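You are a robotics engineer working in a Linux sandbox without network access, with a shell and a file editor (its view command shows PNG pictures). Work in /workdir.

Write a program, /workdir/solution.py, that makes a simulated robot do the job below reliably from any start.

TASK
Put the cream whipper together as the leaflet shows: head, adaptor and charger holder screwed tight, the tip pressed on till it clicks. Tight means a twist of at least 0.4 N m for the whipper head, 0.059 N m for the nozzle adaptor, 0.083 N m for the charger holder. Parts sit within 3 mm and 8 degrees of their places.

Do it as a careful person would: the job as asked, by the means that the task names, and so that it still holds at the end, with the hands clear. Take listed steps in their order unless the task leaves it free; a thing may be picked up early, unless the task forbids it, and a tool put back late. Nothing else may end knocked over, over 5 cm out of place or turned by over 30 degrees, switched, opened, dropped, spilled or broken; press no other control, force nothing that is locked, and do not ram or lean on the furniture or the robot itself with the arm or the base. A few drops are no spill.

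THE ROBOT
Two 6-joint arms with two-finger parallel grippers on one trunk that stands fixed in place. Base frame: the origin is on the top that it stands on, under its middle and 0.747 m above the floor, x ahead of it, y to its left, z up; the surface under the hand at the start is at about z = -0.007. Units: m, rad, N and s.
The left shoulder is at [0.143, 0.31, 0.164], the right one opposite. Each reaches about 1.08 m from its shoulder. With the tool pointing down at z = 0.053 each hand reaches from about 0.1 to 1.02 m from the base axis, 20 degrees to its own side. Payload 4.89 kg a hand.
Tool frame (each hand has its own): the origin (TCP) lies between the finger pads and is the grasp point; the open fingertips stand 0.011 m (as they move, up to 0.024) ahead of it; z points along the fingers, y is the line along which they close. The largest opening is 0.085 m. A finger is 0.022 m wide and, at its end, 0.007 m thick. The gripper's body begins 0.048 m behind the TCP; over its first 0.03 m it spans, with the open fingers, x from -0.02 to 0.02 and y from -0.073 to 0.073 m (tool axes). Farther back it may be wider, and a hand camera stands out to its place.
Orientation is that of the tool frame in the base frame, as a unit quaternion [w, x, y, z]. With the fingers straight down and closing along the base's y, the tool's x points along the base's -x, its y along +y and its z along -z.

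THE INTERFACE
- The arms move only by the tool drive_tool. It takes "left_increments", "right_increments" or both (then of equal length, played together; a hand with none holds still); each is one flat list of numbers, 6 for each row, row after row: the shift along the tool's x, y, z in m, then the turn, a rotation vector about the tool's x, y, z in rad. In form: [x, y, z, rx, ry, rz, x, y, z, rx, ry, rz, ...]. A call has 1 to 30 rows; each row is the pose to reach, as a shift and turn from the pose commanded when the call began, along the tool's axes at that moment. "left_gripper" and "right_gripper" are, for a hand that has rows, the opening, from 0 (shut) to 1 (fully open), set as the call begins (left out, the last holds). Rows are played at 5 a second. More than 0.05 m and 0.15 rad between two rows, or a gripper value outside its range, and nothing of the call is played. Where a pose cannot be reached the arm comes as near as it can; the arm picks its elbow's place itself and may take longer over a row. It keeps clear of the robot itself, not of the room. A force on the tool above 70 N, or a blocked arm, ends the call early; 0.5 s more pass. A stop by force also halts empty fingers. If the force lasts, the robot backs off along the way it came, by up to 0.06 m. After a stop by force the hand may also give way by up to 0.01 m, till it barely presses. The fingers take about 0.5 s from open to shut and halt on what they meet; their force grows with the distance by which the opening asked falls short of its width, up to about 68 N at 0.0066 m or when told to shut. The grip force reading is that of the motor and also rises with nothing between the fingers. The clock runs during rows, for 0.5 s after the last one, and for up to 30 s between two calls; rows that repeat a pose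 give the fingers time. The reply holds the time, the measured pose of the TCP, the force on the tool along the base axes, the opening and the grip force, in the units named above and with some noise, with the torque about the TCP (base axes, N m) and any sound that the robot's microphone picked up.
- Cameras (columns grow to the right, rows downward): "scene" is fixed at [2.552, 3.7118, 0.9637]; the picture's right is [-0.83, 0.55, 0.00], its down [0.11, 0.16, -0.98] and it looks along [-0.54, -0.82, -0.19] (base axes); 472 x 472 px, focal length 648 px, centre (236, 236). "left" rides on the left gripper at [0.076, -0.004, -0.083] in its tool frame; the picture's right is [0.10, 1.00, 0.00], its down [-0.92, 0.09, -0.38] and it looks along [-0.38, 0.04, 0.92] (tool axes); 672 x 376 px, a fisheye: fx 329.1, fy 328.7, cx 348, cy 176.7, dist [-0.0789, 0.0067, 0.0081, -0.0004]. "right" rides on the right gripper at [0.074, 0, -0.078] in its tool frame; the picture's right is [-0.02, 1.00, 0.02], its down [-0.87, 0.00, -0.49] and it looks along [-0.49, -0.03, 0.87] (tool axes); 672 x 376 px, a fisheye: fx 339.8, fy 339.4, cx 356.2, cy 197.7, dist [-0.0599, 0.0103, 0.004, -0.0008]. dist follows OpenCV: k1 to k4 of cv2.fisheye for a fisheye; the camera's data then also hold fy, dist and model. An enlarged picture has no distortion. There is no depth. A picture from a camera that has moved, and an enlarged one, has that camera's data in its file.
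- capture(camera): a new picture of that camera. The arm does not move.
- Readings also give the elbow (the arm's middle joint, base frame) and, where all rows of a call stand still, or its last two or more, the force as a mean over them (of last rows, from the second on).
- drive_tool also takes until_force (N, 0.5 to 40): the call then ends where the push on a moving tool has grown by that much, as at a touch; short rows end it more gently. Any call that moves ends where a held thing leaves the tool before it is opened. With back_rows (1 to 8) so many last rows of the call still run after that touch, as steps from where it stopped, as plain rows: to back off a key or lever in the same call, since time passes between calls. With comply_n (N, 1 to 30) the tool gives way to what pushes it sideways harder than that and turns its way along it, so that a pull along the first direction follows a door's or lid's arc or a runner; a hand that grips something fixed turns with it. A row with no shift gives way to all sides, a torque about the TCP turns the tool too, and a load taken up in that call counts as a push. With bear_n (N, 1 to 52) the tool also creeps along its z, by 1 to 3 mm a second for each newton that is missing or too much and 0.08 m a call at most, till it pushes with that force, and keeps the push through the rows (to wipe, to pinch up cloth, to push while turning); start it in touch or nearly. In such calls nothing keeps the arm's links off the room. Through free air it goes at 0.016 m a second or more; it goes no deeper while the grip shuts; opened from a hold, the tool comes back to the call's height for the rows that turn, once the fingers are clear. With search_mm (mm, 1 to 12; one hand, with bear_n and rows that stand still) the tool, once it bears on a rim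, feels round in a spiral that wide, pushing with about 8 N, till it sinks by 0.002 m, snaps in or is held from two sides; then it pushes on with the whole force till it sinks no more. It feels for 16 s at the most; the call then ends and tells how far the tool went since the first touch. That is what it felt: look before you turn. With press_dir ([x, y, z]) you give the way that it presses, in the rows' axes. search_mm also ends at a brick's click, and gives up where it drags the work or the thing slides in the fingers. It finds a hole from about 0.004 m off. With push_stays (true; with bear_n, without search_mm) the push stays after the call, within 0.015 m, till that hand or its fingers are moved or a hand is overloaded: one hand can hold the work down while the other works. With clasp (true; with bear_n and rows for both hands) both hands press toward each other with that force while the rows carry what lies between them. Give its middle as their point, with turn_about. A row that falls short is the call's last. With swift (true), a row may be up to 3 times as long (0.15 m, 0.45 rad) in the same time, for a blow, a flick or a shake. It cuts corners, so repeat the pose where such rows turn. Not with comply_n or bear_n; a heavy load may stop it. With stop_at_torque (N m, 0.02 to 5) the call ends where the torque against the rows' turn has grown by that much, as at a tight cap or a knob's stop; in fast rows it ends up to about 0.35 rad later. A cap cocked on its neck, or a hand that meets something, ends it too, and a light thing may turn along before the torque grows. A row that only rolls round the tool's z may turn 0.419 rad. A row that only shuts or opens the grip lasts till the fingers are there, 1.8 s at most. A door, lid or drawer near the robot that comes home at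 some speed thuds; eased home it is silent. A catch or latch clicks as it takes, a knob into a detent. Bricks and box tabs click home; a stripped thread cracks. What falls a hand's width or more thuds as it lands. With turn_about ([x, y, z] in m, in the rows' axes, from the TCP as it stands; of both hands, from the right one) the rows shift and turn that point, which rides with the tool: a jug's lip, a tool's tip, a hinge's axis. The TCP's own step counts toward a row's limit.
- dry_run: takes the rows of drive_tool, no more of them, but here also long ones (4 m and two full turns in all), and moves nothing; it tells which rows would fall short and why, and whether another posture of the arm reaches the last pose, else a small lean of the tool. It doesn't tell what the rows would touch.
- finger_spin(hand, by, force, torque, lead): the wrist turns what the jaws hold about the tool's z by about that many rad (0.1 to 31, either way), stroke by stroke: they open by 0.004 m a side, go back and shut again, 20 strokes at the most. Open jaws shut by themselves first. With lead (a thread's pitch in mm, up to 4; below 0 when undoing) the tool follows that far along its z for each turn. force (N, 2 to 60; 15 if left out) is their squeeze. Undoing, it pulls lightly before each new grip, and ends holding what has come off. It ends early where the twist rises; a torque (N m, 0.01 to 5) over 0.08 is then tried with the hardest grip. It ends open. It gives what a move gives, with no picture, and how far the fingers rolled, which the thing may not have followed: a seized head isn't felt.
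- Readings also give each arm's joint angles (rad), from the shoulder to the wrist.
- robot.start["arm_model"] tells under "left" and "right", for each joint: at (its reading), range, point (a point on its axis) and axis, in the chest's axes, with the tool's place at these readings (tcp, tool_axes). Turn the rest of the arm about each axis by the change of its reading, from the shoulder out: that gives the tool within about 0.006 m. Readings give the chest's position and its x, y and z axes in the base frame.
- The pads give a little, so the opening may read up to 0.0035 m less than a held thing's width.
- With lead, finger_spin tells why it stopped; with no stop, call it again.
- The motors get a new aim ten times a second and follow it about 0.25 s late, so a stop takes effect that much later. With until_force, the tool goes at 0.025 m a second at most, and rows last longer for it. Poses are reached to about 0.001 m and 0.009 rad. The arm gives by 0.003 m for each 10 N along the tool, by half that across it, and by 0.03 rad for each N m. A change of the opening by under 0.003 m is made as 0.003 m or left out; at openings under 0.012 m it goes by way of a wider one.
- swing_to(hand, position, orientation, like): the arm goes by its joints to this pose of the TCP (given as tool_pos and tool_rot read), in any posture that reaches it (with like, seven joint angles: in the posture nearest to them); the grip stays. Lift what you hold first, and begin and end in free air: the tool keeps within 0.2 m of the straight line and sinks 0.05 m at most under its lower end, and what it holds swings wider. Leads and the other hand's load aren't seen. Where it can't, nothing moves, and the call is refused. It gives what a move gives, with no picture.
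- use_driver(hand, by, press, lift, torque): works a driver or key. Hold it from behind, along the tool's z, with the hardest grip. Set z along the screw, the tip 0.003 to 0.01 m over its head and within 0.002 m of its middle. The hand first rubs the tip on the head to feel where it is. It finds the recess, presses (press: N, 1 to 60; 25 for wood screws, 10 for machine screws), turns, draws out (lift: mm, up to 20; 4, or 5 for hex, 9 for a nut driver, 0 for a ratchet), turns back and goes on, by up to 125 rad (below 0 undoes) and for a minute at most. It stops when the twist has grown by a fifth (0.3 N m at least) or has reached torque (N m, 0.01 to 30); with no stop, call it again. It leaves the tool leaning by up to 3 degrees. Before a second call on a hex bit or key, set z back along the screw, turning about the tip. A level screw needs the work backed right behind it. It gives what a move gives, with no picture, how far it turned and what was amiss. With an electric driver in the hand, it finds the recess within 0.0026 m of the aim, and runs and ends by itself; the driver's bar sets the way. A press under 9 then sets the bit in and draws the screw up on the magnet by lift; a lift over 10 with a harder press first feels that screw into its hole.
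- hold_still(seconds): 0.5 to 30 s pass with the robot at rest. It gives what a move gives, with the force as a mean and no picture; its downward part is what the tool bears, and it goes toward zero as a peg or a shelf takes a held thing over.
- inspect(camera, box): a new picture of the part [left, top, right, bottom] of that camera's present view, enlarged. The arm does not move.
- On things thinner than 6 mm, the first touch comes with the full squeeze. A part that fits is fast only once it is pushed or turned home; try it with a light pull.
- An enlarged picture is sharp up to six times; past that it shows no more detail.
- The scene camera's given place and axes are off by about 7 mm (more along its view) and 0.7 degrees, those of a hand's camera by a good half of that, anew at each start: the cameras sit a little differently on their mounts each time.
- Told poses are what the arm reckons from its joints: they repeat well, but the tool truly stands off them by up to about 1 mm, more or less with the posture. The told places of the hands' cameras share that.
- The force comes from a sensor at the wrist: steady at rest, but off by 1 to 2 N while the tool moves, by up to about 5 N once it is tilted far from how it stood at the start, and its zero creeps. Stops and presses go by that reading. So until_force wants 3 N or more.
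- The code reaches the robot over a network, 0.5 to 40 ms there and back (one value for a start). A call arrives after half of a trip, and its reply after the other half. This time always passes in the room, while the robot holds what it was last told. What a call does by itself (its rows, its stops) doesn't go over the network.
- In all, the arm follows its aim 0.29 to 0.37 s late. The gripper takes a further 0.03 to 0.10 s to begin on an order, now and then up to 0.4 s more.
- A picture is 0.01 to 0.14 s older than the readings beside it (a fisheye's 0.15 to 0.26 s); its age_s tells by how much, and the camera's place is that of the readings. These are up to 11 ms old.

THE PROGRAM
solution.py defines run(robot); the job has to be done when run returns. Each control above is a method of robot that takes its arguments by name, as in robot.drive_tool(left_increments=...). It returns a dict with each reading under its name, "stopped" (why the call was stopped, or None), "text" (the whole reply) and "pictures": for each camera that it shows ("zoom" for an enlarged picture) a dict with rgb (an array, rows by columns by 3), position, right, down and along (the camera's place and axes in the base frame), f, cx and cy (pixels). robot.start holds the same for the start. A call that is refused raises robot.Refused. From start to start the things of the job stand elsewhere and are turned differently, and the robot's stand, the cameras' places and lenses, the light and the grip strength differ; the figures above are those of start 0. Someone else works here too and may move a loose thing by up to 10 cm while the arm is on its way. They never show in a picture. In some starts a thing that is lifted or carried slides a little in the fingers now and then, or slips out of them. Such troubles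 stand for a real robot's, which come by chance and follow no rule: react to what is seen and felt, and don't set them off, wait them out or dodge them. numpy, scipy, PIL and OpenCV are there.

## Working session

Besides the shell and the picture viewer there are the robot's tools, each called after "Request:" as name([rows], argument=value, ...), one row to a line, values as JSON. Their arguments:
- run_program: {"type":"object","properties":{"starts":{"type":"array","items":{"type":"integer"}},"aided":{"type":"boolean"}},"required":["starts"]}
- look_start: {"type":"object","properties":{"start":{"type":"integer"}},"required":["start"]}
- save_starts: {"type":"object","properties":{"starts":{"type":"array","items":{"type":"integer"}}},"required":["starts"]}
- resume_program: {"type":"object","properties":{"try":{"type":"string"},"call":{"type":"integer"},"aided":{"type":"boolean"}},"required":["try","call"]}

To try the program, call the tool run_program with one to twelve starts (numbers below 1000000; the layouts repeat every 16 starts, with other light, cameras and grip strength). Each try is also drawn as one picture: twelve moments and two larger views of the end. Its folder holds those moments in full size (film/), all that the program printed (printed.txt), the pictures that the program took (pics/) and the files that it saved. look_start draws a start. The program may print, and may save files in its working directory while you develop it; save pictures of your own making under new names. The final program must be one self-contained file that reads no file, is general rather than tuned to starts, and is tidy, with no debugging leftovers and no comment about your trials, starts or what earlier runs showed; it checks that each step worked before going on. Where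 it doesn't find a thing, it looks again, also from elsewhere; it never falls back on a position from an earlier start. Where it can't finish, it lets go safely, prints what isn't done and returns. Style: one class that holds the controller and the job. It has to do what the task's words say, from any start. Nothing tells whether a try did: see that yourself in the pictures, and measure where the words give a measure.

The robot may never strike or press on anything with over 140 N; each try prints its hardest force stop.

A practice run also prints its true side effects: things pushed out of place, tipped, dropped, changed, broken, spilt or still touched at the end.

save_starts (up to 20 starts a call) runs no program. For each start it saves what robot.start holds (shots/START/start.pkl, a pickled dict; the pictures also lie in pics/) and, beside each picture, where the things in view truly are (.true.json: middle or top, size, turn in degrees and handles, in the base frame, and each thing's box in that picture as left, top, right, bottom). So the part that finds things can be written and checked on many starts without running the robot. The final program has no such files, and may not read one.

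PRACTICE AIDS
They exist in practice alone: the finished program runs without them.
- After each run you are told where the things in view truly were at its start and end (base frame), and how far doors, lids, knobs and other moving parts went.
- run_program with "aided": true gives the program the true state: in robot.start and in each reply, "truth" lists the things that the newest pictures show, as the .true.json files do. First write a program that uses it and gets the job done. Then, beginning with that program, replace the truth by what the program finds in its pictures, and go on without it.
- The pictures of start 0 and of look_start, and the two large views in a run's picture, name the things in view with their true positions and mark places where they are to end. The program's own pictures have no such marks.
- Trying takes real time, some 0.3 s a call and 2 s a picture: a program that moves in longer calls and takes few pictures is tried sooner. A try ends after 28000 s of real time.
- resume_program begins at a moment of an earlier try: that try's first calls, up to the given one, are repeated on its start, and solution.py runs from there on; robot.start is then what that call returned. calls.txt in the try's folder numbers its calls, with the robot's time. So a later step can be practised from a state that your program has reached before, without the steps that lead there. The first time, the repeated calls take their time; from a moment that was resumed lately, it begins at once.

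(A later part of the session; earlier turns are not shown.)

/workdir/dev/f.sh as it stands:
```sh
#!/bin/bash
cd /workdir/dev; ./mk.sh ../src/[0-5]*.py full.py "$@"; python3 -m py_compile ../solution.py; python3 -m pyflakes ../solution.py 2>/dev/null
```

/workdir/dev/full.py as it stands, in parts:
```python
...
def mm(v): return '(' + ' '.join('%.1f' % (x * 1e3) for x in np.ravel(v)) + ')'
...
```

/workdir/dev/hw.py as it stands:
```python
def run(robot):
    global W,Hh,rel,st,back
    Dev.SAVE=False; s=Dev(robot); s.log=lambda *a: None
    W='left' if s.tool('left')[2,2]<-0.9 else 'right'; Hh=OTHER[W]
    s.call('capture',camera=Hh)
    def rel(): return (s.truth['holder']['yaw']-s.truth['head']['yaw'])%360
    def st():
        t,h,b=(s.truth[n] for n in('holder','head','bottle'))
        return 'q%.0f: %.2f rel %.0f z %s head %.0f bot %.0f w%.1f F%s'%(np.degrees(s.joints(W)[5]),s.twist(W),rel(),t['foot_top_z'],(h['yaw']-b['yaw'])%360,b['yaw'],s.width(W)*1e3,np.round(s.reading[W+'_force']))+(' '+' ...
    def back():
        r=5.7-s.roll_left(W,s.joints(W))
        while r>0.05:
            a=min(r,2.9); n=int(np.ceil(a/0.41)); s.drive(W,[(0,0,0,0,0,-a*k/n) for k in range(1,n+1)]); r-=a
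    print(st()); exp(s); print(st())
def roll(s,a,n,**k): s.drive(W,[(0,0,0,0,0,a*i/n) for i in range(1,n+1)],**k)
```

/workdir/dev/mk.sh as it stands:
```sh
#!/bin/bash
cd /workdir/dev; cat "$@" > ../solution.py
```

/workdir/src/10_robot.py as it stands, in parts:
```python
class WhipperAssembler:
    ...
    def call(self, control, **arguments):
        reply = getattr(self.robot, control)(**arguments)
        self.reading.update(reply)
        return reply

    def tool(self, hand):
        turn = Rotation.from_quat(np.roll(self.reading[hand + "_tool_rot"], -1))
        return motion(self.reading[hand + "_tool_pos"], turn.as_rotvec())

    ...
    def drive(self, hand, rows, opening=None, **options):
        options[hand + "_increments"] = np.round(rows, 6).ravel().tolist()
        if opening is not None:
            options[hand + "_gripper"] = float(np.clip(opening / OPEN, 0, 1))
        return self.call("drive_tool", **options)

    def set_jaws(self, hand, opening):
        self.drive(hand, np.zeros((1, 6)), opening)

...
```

```bash
cd /workdir; cat src/30_find.py src/40_handle.py
```

```text
    # ------------------------------------------------------------------ the survey of the table

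    def look_round(self, hand, point):
        """Wide pictures to all sides, with the tool at a point."""
        views = []
        q = np.fmax.reduce(self.solve(hand, pose(point, -UP, heading(np.arange(3.0)))))
        for q[5] in np.linspace(-2.5, 2.5, 5) * (1 if self.joints(hand)[5] < 0 else -1):
            if self.travel(hand, q):
                self.rest()
                views.append(self.look(hand))
        return views

    def cover(self, view, balls):
        """The part of a wide picture that balls take up."""
        mask = np.zeros(view.size[::-1], np.uint8)
        rays = balls[:, :3] - view.camera[:3, 3]
        ahead = rays @ view.camera[:3, 2] > 0.13
        discs = pose(balls[ahead, :3], rays[ahead])
        ring = heading(np.arange(10) * np.pi / 5)
        rims = discs[:, None, :3, 3] + np.einsum("nij,kj->nki", discs[:, :3, :3], ring) * balls[ahead, 3, None, None]
        for rim in np.round(self.project(view, rims)).astype(np.int32):
            cv2.fillConvexPoly(mask, rim, 1)
        return mask > 0

    def robot_cover(self, view):
        """The part of a wide picture that shows the robot, or nothing."""
        mask = self.cover(view, np.vstack([self.mast()] + [self.arm_balls(hand) for hand in HANDS])).astype(np.uint8)
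        for low, high in self.hand_boxes(view.hand, view.opening)[:9]:
            points = placed(view.tool, grid(*np.linspace(low - MM, high + MM, 5).T))
            cv2.fillConvexPoly(mask, cv2.convexHull(self.project(view, points).astype(np.int32)), 1)
        rows, columns = np.indices(mask.shape)
        return (mask > 0) | (np.hypot(columns - view.lens["cx"], rows - view.lens["cy"]) > 0.98 * view.lens["f"])

    @staticmethod
    def bare(view):
        """Where a view shows the table's own colour."""
        red, blue, light = np.moveaxis(cv2.GaussianBlur(view.tone, (0, 0), 0.8), -1, 0)
        return (red > -0.09) & (red < 0.05) & (np.abs(blue) < 0.07) & (light > -0.6) & (light < 0.35)

    def gather(self, views, images, points):
        """At points, the mean of the views' images, and how many of the views see each point."""
        total, count = np.zeros(points.shape[:-1]), np.zeros(points.shape[:-1])
        for view, image in zip(views, images):
            layers = np.dstack([image * view.clear, view.clear]).astype(np.float32)
            value, seen = np.moveaxis(self.sample(layers, self.project(view, points), outside=0), -1, 0)
            total, count = total + value, count + seen
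        return total / np.maximum(count, 0.5), count

    def bare_map(self, views, height=0.0):
        return self.gather(views, [self.bare(view) for view in views], MAP + UP * (self.table + height))[0]

    def on_map(self, image, points):
        return self.sample(image.astype(np.float32), (points - MAP[0, 0])[..., 1::-1] / CELL, outside=0)

    def rule_out(self, views, balls):
        """Leaves out of the views what is already accounted for."""
        for view in views:
            view.clear &= ~self.cover(view, balls + [0, 0, 0, 0.004])

    def find_leaflet(self, views):
        """Finds the leaflet's stand by its straight foot, with bare table before it and at both ends."""
        bare = self.bare_map(views)
        cells = np.dstack(np.meshgrid(np.arange(0, 0.8, CELL), np.arange(-0.8, 0.8, CELL), [self.table], indexing="ij"))
        best = None
        for angle in np.radians(np.arange(-100, 100, 1.5)):
            frame = motion(turn=UP * angle)
            turned = self.on_map(bare, placed(frame, cells))
            strip, patch = ndimage.uniform_filter(turned, (5, 95)), ndimage.uniform_filter(turned, 5)
            ends = np.minimum(np.roll(patch, 62, 1), np.roll(patch, -62, 1))
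            score = (np.roll(strip, 5, 0) - strip - np.roll(strip, -10, 0) + 0.5 * ends)[5:]
            row, column = np.unravel_index(np.argmax(score), score.shape)
            if best is None or score.max() > best[0]:
                covered = column - 65 + np.nonzero(turned[row + 6, column - 65:column + 66] < 0.3)[0]
                best = score.max(), frame[:3, 0], placed(frame, cells[row + 2, covered])
        score, back, foot = best
        if score < 0.7:
            raise RuntimeError("the leaflet is not in sight")
        width = np.linalg.norm(foot[-1] - foot[0])
        sheet = foot[0] + grid(np.linspace(0, 1, 22), np.linspace(0, 1, 17)) @ [foot[-1] - foot[0],
                                                                                 width * (0.44 * back + 0.63 * UP)]
        self.leaflet = np.column_stack([sheet + 0.008 * back, np.full(len(sheet), 0.016)])
        return back

    def find_table(self, views, back):
        """Finds how far the table reaches, and the wall behind the leaflet."""
        labels = ndimage.label(ndimage.binary_opening(self.bare_map(views) > 0.6, iterations=3))[0]
        region = labels == 1 + np.argmax(np.bincount(labels.ravel())[1:])
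        top = np.zeros(region.shape, np.uint8)
        cv2.fillConvexPoly(top, cv2.convexHull(np.argwhere(region)[:, ::-1].astype(np.int32)), 1)
        self.edge_distance = ndimage.distance_transform_edt(top) * CELL
        normals = heading(np.arctan2(back[1], back[0]) + np.linspace(-0.3, 0.3, 41))
        normal = normals[np.argmin((MAP[region] @ normals.T).max(0))]
        above = ndimage.binary_opening(self.bare_map(views, 0.1) * top > 0.6, iterations=2)
        self.walls = [(normal, np.percentile(MAP[above] @ normal, 99.9) - 0.01)]

    def find_clutter(self, views):
        """Fills with balls whatever else lies or stands on the table."""
        self.clutter = np.zeros((0, 4))
        images = [(view.tone[..., 0] > 0.07) | (view.tone[..., 2] < -0.7) for view in views]
        from_plates = ndimage.distance_transform_edt(self.floor(MAP) == self.table) * CELL
        in_reach = (np.linalg.norm(MAP, axis=2) < 0.78) & (MAP[..., 0] > -0.05)
        for height in (0.015, 0.058):
            share, count = self.gather(views, images, MAP + UP * (self.table + height))
            inside = in_reach & (self.edge_distance > 1.8 * height) & (from_plates > 0.8 * height)
            solid = ndimage.binary_opening((share > 0.75) & (count > 1.5) & inside)
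            labels = ndimage.label(solid)[0]
            solid &= np.bincount(labels.ravel())[labels] > 35
            levels = self.table + np.arange(height - 0.005, 0, -0.012)
            points = MAP[::2, ::2][solid[::2, ::2]][:, None] + UP * levels[:, None]
            balls = np.insert(points.reshape(-1, 3), 3, 0.007, axis=1)
            self.clutter = np.vstack([self.clutter, balls])
            self.rule_out(views, balls)

    def sightings(self, name, views):
        """Points at which the views may show a part, the likeliest first."""
        radius, length = self.radius(name), self.length(name)
        bare, count = self.gather(views, [self.bare(view) for view in views], MAP + UP * self.table)
        seen = (count > 0.5) & (self.floor(MAP) == self.table)
        apart = ndimage.uniform_filter(bare * seen, 30) / (ndimage.uniform_filter(1.0 * seen, 30) + 0.05)
        if name in ("bottle", "head"):
            images, heights = [~self.bare(view) for view in views], [length, 0.04]
        else:
            images, heights = [self.likeness(name, view.tone) for view in views], [min(radius, length), 0.7 * length]
        scores = []
        for height, weight in zip(heights, (1, 0.7)):
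            share, count = self.gather(views, images, MAP + UP * (self.table + height))
            share = share * count / (count + 0.5)
            blur = min(radius, 0.02) * 0.55 / CELL
            scores.append(weight * (ndimage.gaussian_filter(share, blur) - ndimage.gaussian_filter(share, 3 * blur + 4)))
        score = np.max(scores, 0) * np.minimum(apart, 0.6) * (self.edge_distance > 0)
        peaks = (score == ndimage.maximum_filter(score, 15)) & (score > max(0.02, 0.3 * score.max()))
        points = []
        for peak in np.argwhere(peaks)[np.argsort(-score[peaks])[:4]]:
            near = np.linalg.norm(MAP - MAP[tuple(peak)], axis=2) < max(length, 2 * radius) * 0.6
            weights = np.maximum(score[near] - 0.6 * score[tuple(peak)], 0)
            points.append(np.average(MAP[near], 0, weights) + UP * self.table)
        return points

    # ------------------------------------------------------------------ close looks

    def viewpoints(self, hand, point, height, without):
        """Two postures from which a camera sees a point from opposite sides, and how good they are."""
        lean, bearing, roll = grid([0, 0.35, 0.7], np.arange(8) * np.pi / 4, np.arange(12) * np.pi / 6)[84:].T
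        along = heading(bearing) * np.tan(lean)[:, None] - UP
        frames = pose(point - along * height, along, heading(roll))
        q = self.solve(hand, frames)
        other_arm = self.standing_by(OTHER[hand])
        room = self.clearance(hand, q, np.vstack([self.surroundings(), other_arm]), OPEN)
        frames, q, lean, room = (values[room > 0.008] for values in (frames, q, lean, room))
        if len(q) < 2:
            return -np.inf, None
        rays = unit((frames @ self.mount[hand])[:, :3, 3] - point)
        balls = np.vstack([self.surroundings(without), other_arm])
        nearest = np.clip(rays @ (balls[:, :3] - point).T, 0.03, height)[..., None] * rays[:, None]
        sight = (np.linalg.norm(point + nearest - balls[:, :3], axis=2) - balls[:, 3]).min(1)
        merit = 30 * np.minimum(room, 0.025) + 30 * np.minimum(sight, 0.02) - lean
        merit += self.random.normal(size=len(q)) * self.variety
        pairs = (merit[:, None] + merit - 0.5 * frames[:, :3, 0] @ frames[:, :3, 0].T
                 + 2 * np.minimum(np.linalg.norm(rays[:, None] - rays, axis=2), 0.5)
                 - 0.03 * (np.abs(q - self.joints(hand)).sum(1)[:, None] + np.abs(q[:, None] - q).sum(2)))
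        return pairs.max(), q[list(np.unravel_index(np.argmax(pairs), pairs.shape))]

    def look_at(self, point, radius, height, without=()):
        """Enlarged pictures of a ball round a point from two sides, by the hand that gets there best."""
        options = [(*self.viewpoints(hand, point, height, without), hand) for hand in HANDS if not self.held[hand]]
        _, postures, hand = max(options, key=lambda option: option[0])
        if postures is None:
            raise RuntimeError("no camera gets near enough")
        self.park(OTHER[hand])
        views = []
        for q in postures:
            self.go(hand, q, low=True)
            self.set_jaws(hand, OPEN)
            views.append(self.zoom(hand, point, radius))
        return views

    def attitudes(self, name):
        """The ways in which a part can come to rest, as frames with its middle over the origin."""
        ups = {"bottle": [UP, (1, 0, 0)], "gasket": [UP, -UP, (1, 0, 0), (0.4, 0, 1), (0.4, 0, -1)],
               "head": [UP, -UP, (0, 0.4, -1), (0, -0.4, -1), *heading(np.radians(np.arange(-30, 211, 30)))]}
        frames = []
        for up in ups.get(name, [UP, -UP, (1, 0, 0)]):
            frame = np.linalg.inv(pose(UP * self.length(name) / 2, up, (0.1, 1, 0.2)))
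            frame = shifted(frame, -UP * self.lowest_point(name, frame))
            turns = 1 if name != "head" and abs(frame[2, 2]) > 0.99 else 18 if name in ("head", "gasket") else 60
            frames += [motion(turn=UP * angle) @ frame for angle in np.arange(turns) * 2 * np.pi / turns]
        return frames

    def edge_maps(self, name, view):
        """For eight directions, a reduced picture of how near an edge is that might be the part's."""
        def reduced(image):
            return cv2.resize(image, None, fx=1 / 3, fy=1 / 3, interpolation=cv2.INTER_AREA)

        down, across = np.gradient(reduced(view.colour), axis=(0, 1))
        like = self.likeness(name, reduced(view.tone))
        weight = 1 if like is None else 0.2 + 0.8 * cv2.dilate(like, np.ones((5, 5)))
        maps = []
        for x, y, _ in heading(np.arange(8) * np.pi / 8):
            slope, askew = (np.linalg.norm(a * across + b * down, axis=2) for a, b in ((x, y), (y, -x)))
            strength = np.maximum(slope - 1.2 * askew - 1, 0)
            maps.append(cv2.GaussianBlur(cv2.dilate(weight * strength / (strength + 5), np.ones((3, 3))), (0, 0), 1.2))
        return np.pad(maps, ((0, 0), (1, 1), (1, 1)))

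    def rough_matches(self, name, views, point):
        """The resting frames near a point in which a part's outline best matches the views' edges."""
        steps = np.arange(-15, 16) * 1.5 * MM
        shifts = grid(steps, steps, [0, 0.007, 0.014])
        maps = [self.edge_maps(name, view) for view in views]
        matches = []
        for frame in shifted(np.array(self.attitudes(name)), point):
            score = np.zeros(len(shifts))
            for view, edges in zip(views, maps):
                points, tangents, _, _ = self.outline(self.solids(name), view, frame @ np.diag([MM * self.scale] * 3 + [1]))
                points, tangents = points[::2], tangents[::2]
                pixels = self.project(view, points)
                x, y = (self.project(view, points + 0.01 * tangents) - pixels).T
                direction = np.round(np.arctan2(-x, y) * 8 / np.pi).astype(int) % 8
                slopes = np.array([self.project(view, points + MM * axis) - pixels for axis in np.eye(3)]) / MM
                cells = np.clip((pixels + np.tensordot(shifts, slopes, 1) + 3.5) / 3, 0, view.size // 3 + 1).astype(int)
                score += edges[direction, cells[..., 1], cells[..., 0]].sum(1) / (len(points) + 10)
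            score *= np.where(shifts[:, 2] > 0, 0.85, 1)
            matches.append((score.max(), shifted(frame, shifts[np.argmax(score)])))
        return [frame for _, frame in sorted(matches, key=lambda match: -match[0])[:4]]

    def refine(self, name, views, frame, loose=False, sizing=0.0):
        """Fits a part that rests on the table or, if loose, may lean on something."""
        turn = 0.08 if name == "head" or abs(frame[2, 2]) < 0.999 else 0
        spread = [2 * MM, 2 * MM, 2 * MM * loose, 0.1 * loose, 0.1 * loose, turn, sizing]
        return self.fit_part(views, name, frame, pose(self.middle(name, frame)), spread)

    def recognise(self, name, views, point):
        """A part's frame near a point, the quality of its fit and its scale."""
        sizing = 0.03 if name == "gasket" and "bottle" not in self.parts else 0
        fits = [self.refine(name, views, frame, sizing=sizing) for frame in self.rough_matches(name, views, point)]
        flat = max(fits, key=lambda fit: fit[1] * (1 if self.lowest_point(name, fit[0]) < self.table + 3 * MM else 0.85))
        leaning = self.refine(name, views, flat[0], loose=True, sizing=sizing)
        return leaning if 0.8 * leaning[1] > flat[1] else flat

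    def examine(self, name, point):
        """Takes a close look at a place; tells whether the part rests there."""
        middle = point + UP * (0.07 if name == "bottle" else 0.015)
< truncated lines 244-290 >
...part)
            self.last_seen[part] = np.r_[self.middle(part, frame)[:2], self.lowest_point(part, frame)]

    def zoom_on(self, hand, name, frame):
        self.rest()
        return self.zoom(hand, self.middle(name, frame), max(0.6 * self.length(name), 1.5 * self.radius(name)) + 0.008)

    def sight(self, hand, name):
        """Measures a part afresh from where the hand is, and makes sure that it has stayed in place."""
        before = self.parts[name]
        frame, quality, _ = self.refine(name, [self.zoom_on(hand, name, before)], before)
        if quality < LEAST_FIT[name] or np.linalg.norm(self.middle(name, frame) - self.middle(name, before)) > 5 * MM:
            self.forget(name)
            raise RuntimeError(f"the {name} is no longer where it was")
        self.note(name, frame)

    def measure(self, name):
        """Sees from two sides exactly where the top of the bottle, or the head on it, is."""
        frame = self.parts[name]
        top = placed(frame, UP * self.length(name))
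        stacked = [part for part in self.parts if part in self.fitted or self.on_seat(part)]
        summit = max(self.parts[part][2, 3] + self.length(part) for part in stacked)
        views = self.look_at(top + UP * 0.01, 0.048, max(summit - top[2] + 0.03, 0.055), stacked)
        spread = [2 * MM, 2 * MM, 1.5 * MM, 0, 0, 0.1 * (name == "head"), 0]
        starts = [frame @ motion(turn=UP * angle) for angle in (0, -0.35, 0.35)[:3 if name == "head" else 1]]
        frame, quality, _ = max((self.fit_part(views, name, start, pose(top), spread) for start in starts),
                                key=lambda fit: fit[1])
        if quality < LEAST_FIT[name]:
            raise RuntimeError(f"the {name} can't be made out")
        self.note(name, frame)

    # ------------------------------------------------------------------ choosing grips and places

    def room(self, hand, frames, balls, opening, closed=None):
        return self.clearance(hand, self.solve(hand, frames), balls, opening, closed, table_slack=0.01)

    def grips(self, name):
        """Tool frames that take a part as it lies, the kind of each grip, and how good it is."""
        frame, axis = self.parts[name], self.parts[name][:3, 2]
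        lowest, first, last = np.array(GRIPS[name]) * MM * self.scale
        radius = self.radius(name)
        tip = self.fingertip(2 * radius)
        kinds = grid(np.radians(np.arange(0, 360, 15)), np.linspace(lowest, last, 5))
        kind, roll = grid(np.arange(len(kinds)), np.radians(np.arange(0, 360, 15))).T
        kind, roll = kind.astype(int), roll[:, None]
        lean, height = kinds[kind, :1], kinds[kind, 1:]
        level = frame[:3, 0] if abs(axis[2]) > 0.7 else unit(np.cross(axis, UP))
        across = np.cos(roll) * level + np.sin(roll) * np.cross(axis, level)
        inward = np.cross(axis, across)
        along = np.sin(lean) * inward - np.cos(lean) * axis
        front = frame[:3, 3] + height * axis + 9 * MM * np.sin(lean) * inward
        keep = (along[:, 2] < -0.33) & (np.abs(across[:, 2]) < (0.55 if name == "head" else 0.2))
        if name == "head":
            keep &= np.abs(across @ frame[:3, 1]) < 0.75
        tools, kind = pose(front - tip * along, along, np.cross(across, along))[keep], kind[keep]
        corners = grid([-0.011, 0.011], [-radius - 0.016, radius + 0.016], [tip])
        bottom = (tools[:, 2, :3] @ corners.T).min(1) + tools[:, 2, 3]
        tools = shifted(tools, UP * np.maximum(self.lowest_point(name, frame) + 1.5 * MM - bottom, 0)[:, None])

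        def in_tools(points):
            return np.einsum("nji,nkj->nki", tools[:, :3, :3], points - tools[:, None, :3, 3])

        line = in_tools(placed(frame, np.linspace(first, last, 30)[:, None] * UP))
        on_pad = (np.abs(line[..., 0]) < 0.011) & (line[..., 2] < tip - MM) & (line[..., 2] > tip - 0.037)
        contact = on_pad.mean(1) * (last - first)
        balls = self.part_balls(name, frame)
        local = in_tools(balls[:, :3])
        on_palm = np.any((np.abs(local[..., 0]) < 0.02 + balls[:, 3]) & (local[..., 2] - balls[:, 3] < -0.046), 1)
        merit = (np.minimum(contact / min(last - first, 0.018), 1) - 0.5 * (1 + tools[:, 2, 2])
                 - np.abs(tools[:, 2, 1]) + 0.3 * np.minimum(tools[:, :3, 0] @ axis, 0))
        if name == "head":
            merit -= 0.3 * np.abs(tools[:, :3, 1] @ frame[:3, 1])
        keep = (contact > min(5 * MM, 0.4 * (last - first))) & ~on_palm
        return tools[keep], kind[keep], merit[keep]

    def lowest_point(self, name, frame):
        heights = []
        for solid, local in self.solids(name):
            axis, foot = frame[:3, :3] @ local[:3, 2], placed(frame, local[:3, 3] * MM * self.scale)
            heights.append(foot[2] + np.min(self.profile(solid) @ [-np.hypot(*axis[:2]), axis[2]]))
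        return min(heights)

    def free_grips(self, hand, name, balls):
        """Of each kind of grip the best one for which there is room, best first: (score, kind, tool frame)."""
        tools, kinds, merit = self.grips(name)
        width = 2 * self.radius(name)
        room = np.minimum(self.room(hand, tools, balls, width + JAW_PLAY, width),
                          self.room(hand, shifted(tools, UP * self.hover(name)), balls, width + 2 * JAW_PLAY))
        roll = np.abs(np.nan_to_num(self.solve(hand, tools)[:, 5]))
        score = merit + np.minimum(room, 0.01) * 100 - 0.05 * roll + self.random.normal(size=len(tools)) * self.variety
        best = {}
        for i in np.argsort(-score):
            if room[i] > 0.001:
                best.setdefault(kinds[i], (score[i], kinds[i], tools[i]))
        return list(best.values())

    def hover(self, name):
        """How far above its grip the hand waits to look at a part."""
        return 0.07 if name in ("bottle", "head") else 0.05

    def seat(self, name, stage):
        """Where a part's foot is when it can first touch (stage 0), rests by itself (1) or is home (2)."""
        base, offset, *heights = SEATS[name]
        frame = self.parts[base] if base in self.fitted else pose(self.seat(base, 2))
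        return placed(frame, np.array([offset, 0, heights[stage]]) * MM * self.scale)

    def on_seat(self, name):
        frame = self.parts[name]
        miss = frame[:3, 3] - self.seat(name, 1)
        return frame[2, 2] > 0.985 and np.hypot(*miss[:2]) < 3 * MM and -15 * MM < miss[2] < 8 * MM

    def choose_place(self, hand, name, grip, q, other_arm):
        """The best frame in which a hand, coming from q, holds a part on its seat: (score, frame)."""
        balls = np.vstack([self.surroundings([name]), other_arm])
        at_seat = np.vstack([self.surroundings([name, "bottle", "gasket"]), other_arm])
        places = pose(self.seat(name, 1), UP, heading(np.radians(np.arange(0, 360, 10)))) @ np.linalg.inv(grip)
        lift, width = self.seat(name, 0) - self.seat(name, 1) + UP * 0.02, 2 * self.radius(name)
        room = np.minimum(self.room(hand, places, at_seat, width + JAW_PLAY, width),
                          self.room(hand, shifted(places, lift), balls, width + JAW_PLAY))
        apart = self.room(hand, places, other_arm, width + JAW_PLAY)
        there = self.solve(hand, places)
        effort = np.abs(there - q).max(1) + np.abs(there[:, 4] - np.pi / 2)
        if name == "head":
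            effort += 4 * np.maximum(3 - self.roll_left(hand, there), 0)
        score = 100 * np.minimum(room - 0.01, 0) + 50 * np.minimum(apart - 0.035, 0) - 0.08 * effort
        score = np.where(room > 0.001, score, -np.inf)
        return score.max(), places[np.argmax(score)]

    def choose_pick(self, hand, name, other_arm):
        """The best grip with which a hand can take a part straight to its seat, or None."""
        best, chosen = -np.inf, None
        for score, kind, pick in self.free_grips(hand, name, np.vstack([self.surroundings([name]), other_arm])):
            if score > best + 0.1 and (kind == 0 or name not in ("gasket", "head")):
                grip = np.linalg.inv(pick) @ self.parts[name]
                score += self.choose_place(hand, name, grip, self.solve(hand, pick), other_arm)[0]
                if score > best:
                    best, chosen = score, pick
        return chosen

    def free_spots(self, balls):
        """Points on the table, and how much room there is round each."""
        spots = grid(np.arange(0.1, 0.7, 0.035), np.arange(-0.56, 0.57, 0.035), [self.table])
        low = balls[balls[:, 2] < self.table + 0.3]
        room = [(np.linalg.norm(spots[:, None, :2] - low[:, :2], axis=2) - low[:, 3]).min(1),
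                self.on_map(self.edge_distance, spots) - 0.04]
        return spots, np.min(room + [distance - spots @ normal for normal, distance in self.walls], 0)

    def choose_move(self, name, spots, hands):
        """The best way to put a part down at one of the spots, as near upright as can be: (hand, pick, place)."""
        frame, width = self.parts[name], 2 * self.radius(name)
        tilts = np.append(np.radians(TILTS[name]), np.arccos(np.clip(frame[2, 2], -1, 1)))
        spot, bearing = grid(np.arange(len(spots)), np.radians(np.arange(0, 360, 20))).T
        stands = pose(spots[spot.astype(int)], UP, heading(bearing))
        best, chosen = -np.inf, None
        for hand in hands:
            balls = np.vstack([self.surroundings([name]), self.standing_by(OTHER[hand])])
            options = itertools.product(enumerate(tilts), self.free_grips(hand, name, balls), (1, -1))
            for (rank, tilt), (score, _, pick), sign in options:
                score -= rank + 3 * (tilt > 1.5 and rank > 0)
                if score < best + 0.1 or tilt == 0 and sign < 0:
                    continue
                turn = motion(turn=(0, sign * tilt, 0)) @ np.linalg.inv(self.gripped(name, pick))
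                turn = shifted(turn, -np.r_[self.middle(name, turn @ frame)[:2], self.lowest_point(name, turn @ frame)])
                if (turn @ pick)[2, 2] > 0.01:
                    continue
                places = stands @ turn @ pick
                there = self.solve(hand, places)
                room = np.minimum(self.clearance(hand, there, balls, width + JAW_PLAY, width, table_slack=0.002),
                                  self.room(hand, shifted(places, UP * self.hover(name)), balls, width + JAW_PLAY))
                effort = np.abs(there - self.solve(hand, pick)).max(1) + np.abs(there[:, 4] - np.pi / 2)
                total = np.where(room > 0.001, score + 100 * np.minimum(room - 0.01, 0) - 0.08 * effort, -np.inf)
                if total.max() > best:
                    best, chosen = total.max(), (hand, pick, places[np.argmax(total)])
        return chosen

    def gripped(self, name, tool):
        """A part's frame, turned about its axis so that y is the line along which the fingers close."""
        frame = self.parts[name]
        return pose(frame[:3, 3], frame[:3, 2], np.cross(tool[:3, 1], frame[:3, 2]))

    def holds(self, hand, sites, loose):
        """Postures in which an arm can steady the bottle at one of the sites: (merit, the site's index, joints)."""
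        balls = np.vstack([self.surroundings(self.fitted), self.standing_by(OTHER[hand])])
        index, bearing, flip = grid(np.arange(len(sites)), np.radians(np.arange(0, 360, 12)), (1, -1)).T
        index, along = index.astype(int), heading(bearing)
        frames = pose(sites[index] + UP * HOLD_HEIGHT - along * HOLD_SHORT, along, UP)
        q, before = self.solve(hand, frames, flip), self.solve(hand, shifted(frames, -along * STAND_OFF), flip)
        room = np.minimum(self.clearance(hand, q, balls, OPEN, 2 * self.radius("bottle")),
                          self.clearance(hand, before, balls, OPEN))
        index, along, q, room = (values[room > 0.006] for values in (index, along, q, room))
        limbs = [(sites[index], sites[index] - 0.3 * along)] + [link[:2] for link in self.skeleton(hand, q)[1]]
        apart = np.min([plan_distance(loose, a, b) for a, b in limbs], 0)
        reach = np.linalg.norm((sites[index] - SHOULDER * MIRROR[OTHER[hand]])[:, :2], axis=1)
        merit = (50 * np.minimum(room, 0.014) + 6 * np.minimum(apart - 0.17, 0).sum(1) - np.abs(reach - 0.55)
                 + 0.3 * np.abs(np.sin(q[:, 4])) + self.random.normal(size=len(q)) * self.variety)
        return zip(merit, index, q)

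    def room_to_turn(self, hand, site, other_arm):
        """Whether a hand can turn all the way round above the bottle at a site."""
        frames = pose(site + UP * 0.138 * self.scale, -UP, heading(np.radians(np.arange(0, 360, 15))))
        q = self.solve(hand, np.concatenate([frames, shifted(frames, UP * 0.12)]))
        q = q[~np.isnan(q[:, 0])]
        return (len(q) >= 42 and self.clearance(hand, q, self.surroundings(self.fitted), OPEN).min() > 0.015
                and self.clearance(hand, q, other_arm, 0.075).min() > 0.004)

    def choose_site(self):
        """Chooses the helping hand, where the bottle is to stand, and how it is steadied there."""
        bottle = self.parts["bottle"]
        names = [name for name in self.parts if name not in self.fitted]
        loose = np.reshape([self.middle(name, self.parts[name]) for name in names], (-1, 3))
        spots, room = self.free_spots(self.surroundings(self.fitted))
        here = np.r_[bottle[:2, 3], self.table]
        sites = np.vstack([here, spots[(room > 0.06) & (len(self.fitted) == 1)]])
        moved = (np.arange(len(sites)) > 0) | (bottle[2, 2] < 0.99)
        cost = 0.8 * moved + np.linalg.norm(sites - here, axis=1)
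        options, out_of_reach = [], {}
        for hand in HANDS:
            out_of_reach[hand] = sum(not self.free_grips(OTHER[hand], name, self.surroundings([name])) for name in names)
            options += [(merit - cost[index] - out_of_reach[hand], hand, index, q)
                        for merit, index, q in self.holds(hand, sites, loose)]
        best, weighed = -np.inf, []
        for merit, hand, index, q in sorted(options, key=lambda option: -option[0]):
            if merit <= best or len(weighed) >= 12:
                break
            if any(hand == earlier and np.abs(q - other).max() < 0.3 for earlier, other in weighed):
                continue
            arm = self.arm_balls(hand, q, 2 * self.radius("bottle"))
            if not self.room_to_turn(OTHER[hand], sites[index], arm):
                continue
            weighed.append((hand, q))
            if moved[index] and not self.choose_move("bottle", sites[[index]], HANDS):
                continue
            self.note("bottle", pose(sites[index]) if moved[index] else bottle)
            merit += out_of_reach[hand] - sum(self.choose_pick(OTHER[hand], name, arm) is None for name in names)
            self.note("bottle", bottle)
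            if merit > best:
                best, self.helper, self.worker, self.site, self.hold = merit, hand, OTHER[hand], sites[index], q
        return best > -np.inf
```

```bash
cd /workdir && cat > dev/h15.py <<'E'
def exp(s):
    s.set_jaws(W,0.038); print('released',st(),s.reading['time_s'])
    for k in range(3):
        r=s.call('finger_spin',hand=W,by=26,force=25,torque=0.25,lead=2.0); print('fs',r['fingers rolled'],r['strokes'],st(),s.reading['time_s'],mm(s.tool(W)[:3,3]))
    back()
    for a in (0.08,0.12,0.16,0.2,0.24,0.28,0.28):
        s.drive(W,[(0,0,0,0,0,a)],0); line=st(); s.drive(W,[(0,0,0,0,0,0.01),(0,0,0,0,0,-a)],0.032); print(a,line,'|',st(),s.reading['time_s'])
E
dev/f.sh hw.py h15.py; sed -n '240,292p' src/30_find.py
```

```text
    def examine(self, name, point):
        """Takes a close look at a place; tells whether the part rests there."""
        middle = point + UP * (0.07 if name == "bottle" else 0.015)
        try:
            views = self.look_at(middle, max(self.length(name) / 2, 1.2 * self.radius(name)) + 0.022, 0.15)
        except RuntimeError:
            return False
        frame, quality, scale = self.recognise(name, views, point)
        if quality > LEAST_FIT[name]:
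            self.scale = scale
            self.note(name, frame)
        return name in self.parts

    def find(self, name, views):
        """Examines the places where the views may show a part; tells whether it is at one of them."""
        return any(self.examine(name, point) for point in self.sightings(name, views))

    def search(self, name):
        """Looks for a part where it was last, then from above that place, then from elsewhere."""
        lookouts = grid([0.15, 0.45], [-0.35, 0.0, 0.35], [0.38])
        lookouts[:, :2] += self.random.normal(size=(6, 2)) * 0.15 * self.variety
        if name in self.last_seen:
            last = self.last_seen[name]
            if last[2] < self.table + 0.03 and self.examine(name, np.r_[last[:2], self.table]):
                return True
            if self.hold is not None and name in SEATS and np.linalg.norm((last - self.seat(name, 2))[:2]) < 0.02:
                if self.examine(name, self.seat(name, 2)):
                    return True
            lookouts = np.vstack([np.r_[last[:2], 0.32], lookouts[np.argsort(np.linalg.norm(lookouts - last, axis=1))]])
        for point in lookouts:
            free = [hand for hand in HANDS if not self.held[hand]]
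            hand = min(free, key=lambda hand: abs(np.linalg.norm((point - SHOULDER * MIRROR[hand])[:2]) - 0.55))
            self.park(OTHER[hand])
            self.set_jaws(hand, OPEN)
            views = self.look_round(hand, point)
            self.rule_out(views, self.surroundings())
            if len(views) > 1 and self.find(name, views):
                return True
        return False

    def note(self, name, frame):
        """Notes where a part is; what is fitted together moves as one."""
        self.parts[name] = frame
        if name in self.fitted:
            bottle = frame @ np.linalg.inv(self.fitted[name])
            self.parts.update({part: bottle @ local for part, local in self.fitted.items()})

    def forget(self, name):
        for part in self.fitted if name in self.fitted else [name]:
            frame = self.parts.pop(part)
            self.last_seen[part] = np.r_[self.middle(part, frame)[:2], self.lowest_point(part, frame)]

    def zoom_on(self, hand, name, frame):
```

Request:
resume_program(try="052_start1", call=631, aided=true)

```text
start 1: the program ran to its end; ended at 1266 s after 23 calls; force stops 0; side effects: whipper bottle is still touched; picture: runs/064_start1/film.png
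truly, at the start (base frame, m): whipper bottle middle [0.195, 0.161, 0.063], turned 116.0 degrees; head gasket middle [0.233, 0.067, 0.002], turned -128.0 degrees; valve piston middle [0.311, 0.137, 0.009], turned -35.0 degrees; gas charger middle [0.202, 0.001, 0.03], turned 1.0 degrees; whipper head middle [0.356, 0.236, 0.019], turned 43.0 degrees; nozzle adaptor middle [0.471, 0.062, 0.008], turned 171.0 degrees; charger holder middle [0.459, 0.143, 0.011], turned -126.0 degrees; piping tip middle [0.246, -0.069, 0.006], turned 174.0 degrees; leaflet middle [0.646, 0.035, 0.126], turned -94.0 degrees; grey drying board middle [0.357, -0.152, 0.005], turned -72.0 degrees
truly, at the end (base frame, m): whipper bottle middle [0.452, -0.11, 0.063], turned 152.0 degrees; whipper head middle [0.462, -0.118, 0.137], turned -131.0 degrees; nozzle adaptor middle [0.464, -0.097, 0.164], turned -113.0 degrees; charger holder middle [0.442, -0.122, 0.182], turned -112.0 degrees; piping tip middle [0.246, -0.069, 0.006], turned 174.0 degrees; grey drying board middle [0.357, -0.152, 0.005], turned -72.0 degrees; leaflet middle [0.646, 0.035, 0.126], turned -94.0 degrees
q-10: 0.87 rel 291 z [0.15, 0.226] head 78 bot 150 w26.2 F[-1. -1.  0.] 
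released q-12: -0.01 rel 294 z [0.15, 0.226] head 77 bot 152 w38.0 F[-1.  0.  0.]  1150.2
fs 17.506 8 q-68: -0.02 rel 19 z [0.144, 0.221] head 78 bot 152 w39.1 F[-0. -0.  0.] stopped: the twist at the wrist rose to the torque asked for 1223.8 (442.6 -121.3 216.7)
fs 0.017 2 q-69: -0.01 rel 20 z [0.144, 0.221] head 78 bot 152 w39.1 F[-0.  0.  0.] stopped: the twist at the wrist rose to the torque asked for 1235.6 (442.9 -121.0 216.9)
fs 0.017 2 q-71: -0.02 rel 20 z [0.144, 0.221] head 78 bot 152 w39.1 F[-1. -1.  0.] stopped: the twist at the wrist rose to the torque asked for 1247.2 (443.3 -121.2 216.9)
0.08 q152: 0.68 rel 19 z [0.144, 0.221] head 77 bot 151 w25.8 F[-2.  1.  1.]  | q156: -0.02 rel 19 z [0.144, 0.221] head 78 bot 152 w31.5 F[-1.  0. -0.]  1253.0
0.12 q151: 0.85 rel 19 z [0.144, 0.221] head 78 bot 150 w25.8 F[-1.  1.  0.]  | q156: -0.02 rel 20 z [0.144, 0.221] head 77 bot 152 w31.5 F[-1.  0.  0.]  1255.4
0.16 q149: 0.95 rel 19 z [0.144, 0.221] head 77 bot 150 w26.2 F[-2.  0.  0.]  | q155: -0.02 rel 20 z [0.144, 0.221] head 77 bot 152 w31.5 F[-0.  0.  0.]  1258.4
0.2 q147: 1.14 rel 19 z [0.144, 0.221] head 77 bot 150 w26.2 F[-1.  2.  1.]  | q156: -0.02 rel 19 z [0.144, 0.221] head 77 bot 152 w31.9 F[-1.  0.  1.]  1260.2
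0.24 q144: 1.14 rel 19 z [0.144, 0.221] head 77 bot 150 w26.2 F[-1. -0.  0.]  | q156: -0.02 rel 19 z [0.144, 0.221] head 77 bot 152 w31.9 F[-0.  0. -0.]  1262.0
0.28 q142: 0.99 rel 19 z [0.144, 0.221] head 77 bot 150 w26.2 F[-1.  0.  0.]  | q156: -0.01 rel 19 z [0.144, 0.221] head 77 bot 152 w31.9 F[-0.  0. -0.]  1263.8
0.28 q142: 1.05 rel 19 z [0.144, 0.221] head 77 bot 150 w26.2 F[-2. -1. -0.]  | q156: -0.01 rel 19 z [0.144, 0.221] head 77 bot 152 w31.9 F[-0.  0.  0.]  1265.6
q156: -0.01 rel 19 z [0.144, 0.221] head 77 bot 152 w31.9 F[-0.  0.  0.]
```

```bash
cd /workdir; cat src/20_vision.py
```

```text
    # ------------------------------------------------------------------ pictures

    def make_view(self, hand, picture):
        """A picture with its true camera pose and its colours relative to the table's."""
        tool = pose(picture["position"], picture["along"], picture["right"]) @ np.linalg.inv(self.told_mount[hand])
        rgb = picture["rgb"][..., :3].astype(np.float32)
        smooth = cv2.GaussianBlur(rgb, (0, 0), 0.7 if "dist" in picture else 1.1)
        mix = np.array([[1, 0, 1 / 3], [-1, -1, 1 / 3], [0, 1, 1 / 3]], np.float32)
        view = SimpleNamespace(hand=hand, lens=picture, tool=tool, camera=tool @ self.mount[hand],
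                               opening=self.width(hand), colour=smooth @ mix * np.float32([1.2, 1.2, 1]),
                               tone=np.log(smooth + 12) @ mix, size=np.array(rgb.shape[1::-1]))
        if hand in self.table_tone:
            self.balance(view)
        if "dist" in picture:
            view.clear = ~self.robot_cover(view)
        return view

    def balance(self, view):
        """Takes the table's tone out of a view."""
        tone = view.tone[::6, ::6].reshape(-1, 3) - self.table_tone[view.hand]
        bare = tone[np.all(np.abs(tone) < [0.06, 0.06, 0.6], 1)]
        view.tone -= self.table_tone[view.hand] + (np.median(bare, 0) if len(bare) > 0.15 * len(tone) else 0)

    def look(self, hand):
        return self.make_view(hand, self.call("capture", camera=hand)["pictures"][hand])

    def zoom(self, hand, point, radius):
        """An enlarged picture of a ball round the point."""
        camera = self.tool(hand) @ self.mount[hand]
        middle = self.project(SimpleNamespace(camera=camera, lens=self.lens[hand]), point)
        half = max(self.lens[hand]["f"] * radius / np.linalg.norm(point - camera[:3, 3]), 45)
        middle = np.clip(middle, 20, PICTURE - 20)
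        box = np.clip([middle - half, middle + half], 0, PICTURE).astype(int).ravel().tolist()
        return self.make_view(hand, self.call("inspect", camera=hand, box=box)["pictures"]["zoom"])

    @staticmethod
    def project(view, points):
        lens, local = view.lens, seen_from(view.camera, points)
        if "dist" in lens:
            across = np.hypot(local[..., 0], local[..., 1]) + 1e-12
            angle = np.minimum(np.arctan2(across, local[..., 2]), 1.6)
            gain = angle * np.polyval([*lens["dist"][::-1], 1], angle ** 2) / across
        else:
            gain = 1 / np.maximum(local[..., 2], 1e-3)
        focal = [lens["f"], lens.get("fy", lens["f"])]
        return local[..., :2] * gain[..., None] * focal + [lens["cx"] - 0.5, lens["cy"] - 0.5]

    @staticmethod
    def sample(image, pixels, outside=None):
        """The image's values at an array of pixel positions."""
        flat = pixels.reshape(-1, 2).astype(np.float32)
        sheet = np.resize(flat, (len(flat) // 1024 + 1, 1024, 2))
        border = cv2.BORDER_REPLICATE if outside is None else cv2.BORDER_CONSTANT
        values = cv2.remap(image, sheet, None, cv2.INTER_LINEAR, borderMode=border, borderValue=(outside or 0,) * 4)
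        return values.reshape((-1,) + image.shape[2:])[:len(flat)].reshape(pixels.shape[:-1] + image.shape[2:])

    @staticmethod
    def likeness(name, tone):
        """From 0 to 1, how well a tone suits a part."""
        red, blue, light = np.moveaxis(tone, -1, 0)
        margins = {
            "gasket": lambda: [(blue - 0.2) / 0.15, (blue + 0.8 * red - 0.03) / 0.1, (-red - 0.06) / 0.1],
            "piston": lambda: [(red - 0.33) / 0.2, (red + blue - 0.12) / 0.2],
            "adaptor": lambda: [(-blue - 0.25) / 0.25, (-blue - red - 0.05) / 0.2],
            "charger": lambda: [(blue - red - 0.17) / 0.16, (-red - 0.08) / 0.1, (0.08 - 0.8 * red - blue) / 0.1],
            "holder": lambda: [(-light - 0.5) / 0.3, (red + 0.02) / 0.08, (0.3 - np.hypot(red - 0.1, blue)) / 0.1],
            "tip": lambda: [(red - 0.055) / 0.06, (light + 0.1) / 0.25, (0.25 - np.hypot(red - 0.1, blue)) / 0.1],
            "lever": lambda: [(-light - 0.5) / 0.3, (0.3 - np.hypot(red - 0.1, blue)) / 0.1],
        }
        return np.clip(0.5 + np.min(margins[name](), 0), 0, 1) if name in margins else None

    def behind_fingers(self, view, points):
        eye, ends = self.mount[view.hand][:3, 3], seen_from(view.tool, points)
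        boxes = self.hand_boxes(view.hand, view.opening)[:9] + np.array([[-1], [1]]) * 0.4 * MM
        reach = (boxes[:, :, None] - eye) / (ends - eye + 1e-12)
        enter, leave = reach.min(1).max(2), reach.max(1).min(2)
        return np.any((enter < leave) & (enter < 1), 0)

    # ------------------------------------------------------------------ outlines and their fit

    @staticmethod
    def section(profile):
        """A profile's inside as a picture with five pixels to the mm."""
        image = np.zeros((700, 200), np.uint8)
        cv2.fillPoly(image, [np.round((np.array(profile) + [0, 2]) * 5).astype(np.int32)], 1)
        return cv2.erode(image, np.ones((3, 3))).astype(bool)

    @staticmethod
    def contour(profile, eye, spacing):
        """Rows of point, tangent, outward direction and rim flag for the edges of a round thing."""
        corner = np.array(profile, float)
        side = np.roll(corner, -1, 0) - corner
        normal = unit(side)[:, ::-1] * [1, -1]
        distance, bearing = np.hypot(eye[0], eye[1]) + 1e-9, np.arctan2(eye[1], eye[0])
        rows = []
        for i, (radius, height) in enumerate(corner):
            before, after = normal[i - 1], normal[i]
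            if radius > 0:
                angle = np.linspace(0, 2 * np.pi, max(int(2 * np.pi * radius / spacing), 12), endpoint=False)
                faces = [n[0] * (distance * np.cos(angle) - radius) + n[1] * (eye[2] - height) for n in (before, after)]
                convex = before[0] * after[1] > before[1] * after[0]
                rim = (faces[0] * faces[1] < 0) & convex
                crease = (np.minimum(*faces) > 0) & (before @ after < 0.8) & convex
                way, mean = heading(angle + bearing), before + after
                rows.append(np.column_stack([way * radius + UP * height, np.cross(UP, way),
                                             way * mean[0] + UP * mean[1], rim])[rim | crease])
            cosine = (after[0] * radius + after[1] * (height - eye[2])) / (after[0] * distance + 1e-12)
            if after[0] > 0 and abs(cosine) < 1:
                count = max(int(np.linalg.norm(side[i]) / spacing), 1)
                line = corner[i] + (np.arange(count)[:, None] + 0.5) / count * side[i]
                for sign in (-1, 1):
                    plane = np.array([heading(bearing + sign * np.arccos(cosine)), UP])
                    rest = np.r_[unit(side[i]) @ plane, after @ plane, 1]
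                    rows.append(np.column_stack([line @ plane, np.tile(rest, (count, 1))]))
        return np.vstack(rows)

    def solids(self, name):
        """The round things that make up a part and what is fitted on it, each with its frame in mm."""
        found = [(name, np.eye(4))]
        if name == "head":
            found += [(port, motion((x, 0, 0))) for port, x in PORTS.items()]
            found += [("lever", pose(a, b - a)) for a, b in zip(LEVER, LEVER[1:])]
        for part, (base, *_) in SEATS.items():
            if base == name and part in self.fitted:
                found.append((part, motion(seen_from(self.fitted[name], self.fitted[part][:3, 3]) / MM / self.scale)))
        return found

    def outline(self, solids, view, frame):
        """The edges of solids that a view can see: points, tangents, outward directions, and whose rim each is."""
        inverse = np.linalg.inv(frame)
        eye = placed(inverse, view.camera[:3, 3])
        rows, owners = [], []
        for name, local in solids:
            spacing = 0.6 + max(radius for radius, _ in PROFILES[name]) / 16
            edge = self.contour(PROFILES[name], seen_from(local, eye), spacing)
            if name == "lever":
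                edge = edge[edge[:, 5] > 0.9]
            if name == "bottle":
                edge = edge[(edge[:, 2] > 120) | (np.arange(len(edge)) % 3 == 0)]
            turn = local[:3, :3].T
            rows.append(np.hstack([placed(local, edge[:, :3]), edge[:, 3:6] @ turn, edge[:, 6:9] @ turn]))
            owners.append(np.where(edge[:, 9] > 0, name, ""))
        rows, owners = np.vstack(rows), np.concatenate(owners)
        rays = rows[:, None, :3] + np.geomspace(0.8, 90, 44)[:, None] * unit(eye - rows[:, None, :3])
        points = placed(frame, rows[:, :3])
        hidden = self.behind_fingers(view, points)
        for name, local in solids:
            x, y, z = np.moveaxis(seen_from(local, rays), -1, 0)
            cell = np.clip(z * 5 + 10.5, 0, 699).astype(int), np.minimum(np.hypot(x, y) * 5 + 0.5, 199).astype(int)
            hidden |= self.sections[name][cell].any(1)
        turn = frame[:3, :3].T
        return points[~hidden], rows[~hidden, 3:6] @ turn, rows[~hidden, 6:9] @ turn, owners[~hidden]

    def edge_candidates(self, view, pixels, normals, owners, reach):
        """Along each normal, the offsets and strengths of the three best edges."""
        offsets = np.arange(-reach - 4, reach + 5)
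        line = pixels[:, None] + offsets[:, None] * normals[:, None]
        along = normals[:, None, ::-1] * [1, -1]
        strips = [self.sample(view.colour, line + along * k) for k in (-2, 0, 2)]
        slope = np.linalg.norm(np.gradient(np.mean(strips, 0), axis=1), axis=2)
        askew = np.linalg.norm(strips[2] - strips[0], axis=2) / 4
        strength = np.maximum(slope - 1.2 * askew - 0.4, 0)
        strength = (strength / (strength + 2.5))[:, 4:-4]
        for name in set(owners):
            mine = owners == name
            like = self.likeness(name, self.sample(view.tone, line[mine]))
            if like is not None:
                strength[mine] *= 0.3 + 0.7 * like[:, :-8] * (1 - like[:, 8:])
        low, middle, high = slope[:, 3:-5], slope[:, 4:-4], slope[:, 5:-3]
        strength[(middle < low) | (middle <= high)] = 0
        exact = offsets[4:-4] + np.clip((high - low) / np.maximum(4 * middle - 2 * low - 2 * high, 1e-6), -0.5, 0.5)
        best = np.argsort(-strength, axis=1)[:, :3]
        return np.take_along_axis(exact, best, 1), np.take_along_axis(strength, best, 1)

    @staticmethod
    def consensus(slopes, offsets, strengths, state, tolerance, draws):
        """The change of a pose's parameters that brings most outline points onto edges."""
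        count, size = slopes.shape
        changes = np.zeros((1, size))

        def agreement(trials):
            miss = offsets - (trials @ slopes.T)[..., None]
            return strengths / (1 + (miss / tolerance) ** 2 / 2) ** 2

        def score(trials):
            return agreement(trials).max(2).mean(1) - 0.004 * np.sum((state + trials) ** 2, 1)

        def least_squares(weights, rows, targets):
            weighted = (rows * weights[..., None]).transpose(0, 2, 1)
            right = weighted @ targets[..., None] - tolerance ** 2 * state[:, None]
            return np.linalg.solve(weighted @ rows + tolerance ** 2 * np.eye(size), right)[..., 0]

        if draws:
            chance = strengths.ravel().astype(float) ** 3 + 1e-9
            drawn = np.random.default_rng(0).choice(3 * count, (draws, max(size - 1, 2)), p=chance / chance.sum())
            trials = least_squares(np.ones(drawn.shape), slopes[drawn // 3], offsets.ravel()[drawn])
            changes = np.vstack([changes, trials[np.argsort(-score(trials))[:24]]])
        for _ in range(8):
            match = agreement(changes)
            changes = least_squares(match.max(2), slopes[None], offsets[np.arange(count), match.argmax(2)])
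        best = changes[np.argmax(score(changes))]
        return best, agreement(best[None]).max(2).mean()

    def fit(self, views, outline, frame, pivot, spread):
        """Moves a frame until the outline lies on the views' edges.

        The spread tells how unsure the frame is: three shifts and three turns along the pivot's
        axes, then its scale. Gives the frame and, from 0 to 1, how much of the outline was found.
        """
        basis = np.diag(spread)[np.asarray(spread) > 0]
        state, quality = np.zeros(len(basis)), 0.0

        def moved(values):
            change = values @ basis
            return pivot @ motion(change[:3], change[3:6]) @ np.diag([1 + change[6]] * 3 + [1]) @ np.linalg.inv(pivot)

        for sigmas, draws in ((2.5, 700), (1.0, 400), (0.3, 200), (0, 0)):
            here = moved(state)
            nudges = [moved(state + 0.01 * axis) @ np.linalg.inv(here) for axis in np.eye(len(basis))]
            lines = []
            for view in views:
                points, tangents, outwards, owners = outline(view, here @ frame)
                pixels = self.project(view, points)
                normals = unit(self.project(view, points + 0.01 * tangents) - pixels + 1e-12)[:, ::-1] * [1, -1]
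                normals *= np.sign(np.sum((self.project(view, points + 0.01 * outwards) - pixels) * normals, 1))[:, None]
                slopes = np.column_stack([np.sum((self.project(view, placed(nudge, points)) - pixels) * normals, 1)
                                          for nudge in nudges]) * 100
                inside = np.all((pixels > 3) & (pixels < view.size - 4), 1)
                if inside.sum() >= 8:
                    lines.append((view, pixels[inside], normals[inside], owners[inside], slopes[inside]))
            if not lines:
                return frame, 0.0
            slopes = np.vstack([line[4] for line in lines])
            reach = int(np.clip(sigmas * np.percentile(np.linalg.norm(slopes, axis=1), 70), 4, 110))
            offsets, strengths = map(np.vstack, zip(*(self.edge_candidates(*line[:4], reach) for line in lines)))
            change, quality = self.consensus(slopes, offsets, strengths, state, max(1.5, reach / 14), draws)
            state += change
        return moved(state) @ frame, quality

    def fit_part(self, views, name, frame, pivot, spread, squash=1.0):
        """Fits a part's outline: its frame, how much of the outline was found, and its scale."""
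        solids = self.solids(name)
        sized = frame @ np.diag([*(np.array([1, squash, 1]) * MM * self.scale), 1])
        sized, quality = self.fit(views, lambda view, at: self.outline(solids, view, at), sized, pivot, spread)
        return pose(sized[:3, 3], sized[:3, 2], sized[:3, 0]), quality, np.linalg.norm(sized[:3, 2]) / MM

    def pad_outline(self, view, frame):
        """The edges of the finger pads, in the form that outline gives; the frame is the tool's, in mm."""
        inner, tip = view.opening / 2 / MM + 0.15, self.fingertip(view.opening) / MM
        outer, seam, base = inner + 6.6, inner + 1.58, tip - 37.5
        edges = [((11, outer, base + 2), (11, outer, tip - 5), (0, 1, 0), ""),
                 ((11, seam, base + 2), (11, seam, tip - 5), (0, 1, 0), ""),
                 ((11, seam, base), (11, outer, base), (0, 0, -1), ""),
                 ((-6, inner, tip), (6, inner, tip), (0, -1, 1), "lever"),
                 ((-11, inner, base + 2), (-11, inner, tip - 5), (-1, -1, 0), "lever"),
                 ((-11, inner + 0.3, base), (-11, inner + 2, base), (-1, 0, -1), "")]
        rows, owners = [], []
        for (start, end, outward, owner), sign in itertools.product(edges, (-1, 1)):
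            start, end, outward = np.array([start, end, outward]) * [1, sign, 1]
            for point in np.linspace(start, end, 14):
                rows.append([placed(frame, point), frame[:3, :3] @ unit(end - start), frame[:3, :3] @ outward])
                owners.append(owner)
        return (*np.array(rows).transpose(1, 0, 2), np.array(owners))

    def fit_mount(self, views):
        """Where a camera truly sits on its hand, from pictures of the finger pads, and how well they were seen."""
        tool = views[0].tool
        sized = tool @ np.diag([MM, MM, MM, 1])
        for spread in ([4 * MM] * 3 + [0.008] * 3 + [0], [1 * MM] * 3 + [0.006] * 3 + [0]):
            sized, quality = self.fit(views, self.pad_outline, sized, tool, spread)
        return np.linalg.inv(pose(sized[:3, 3], sized[:3, 2], sized[:3, 0])) @ views[0].camera, quality
```

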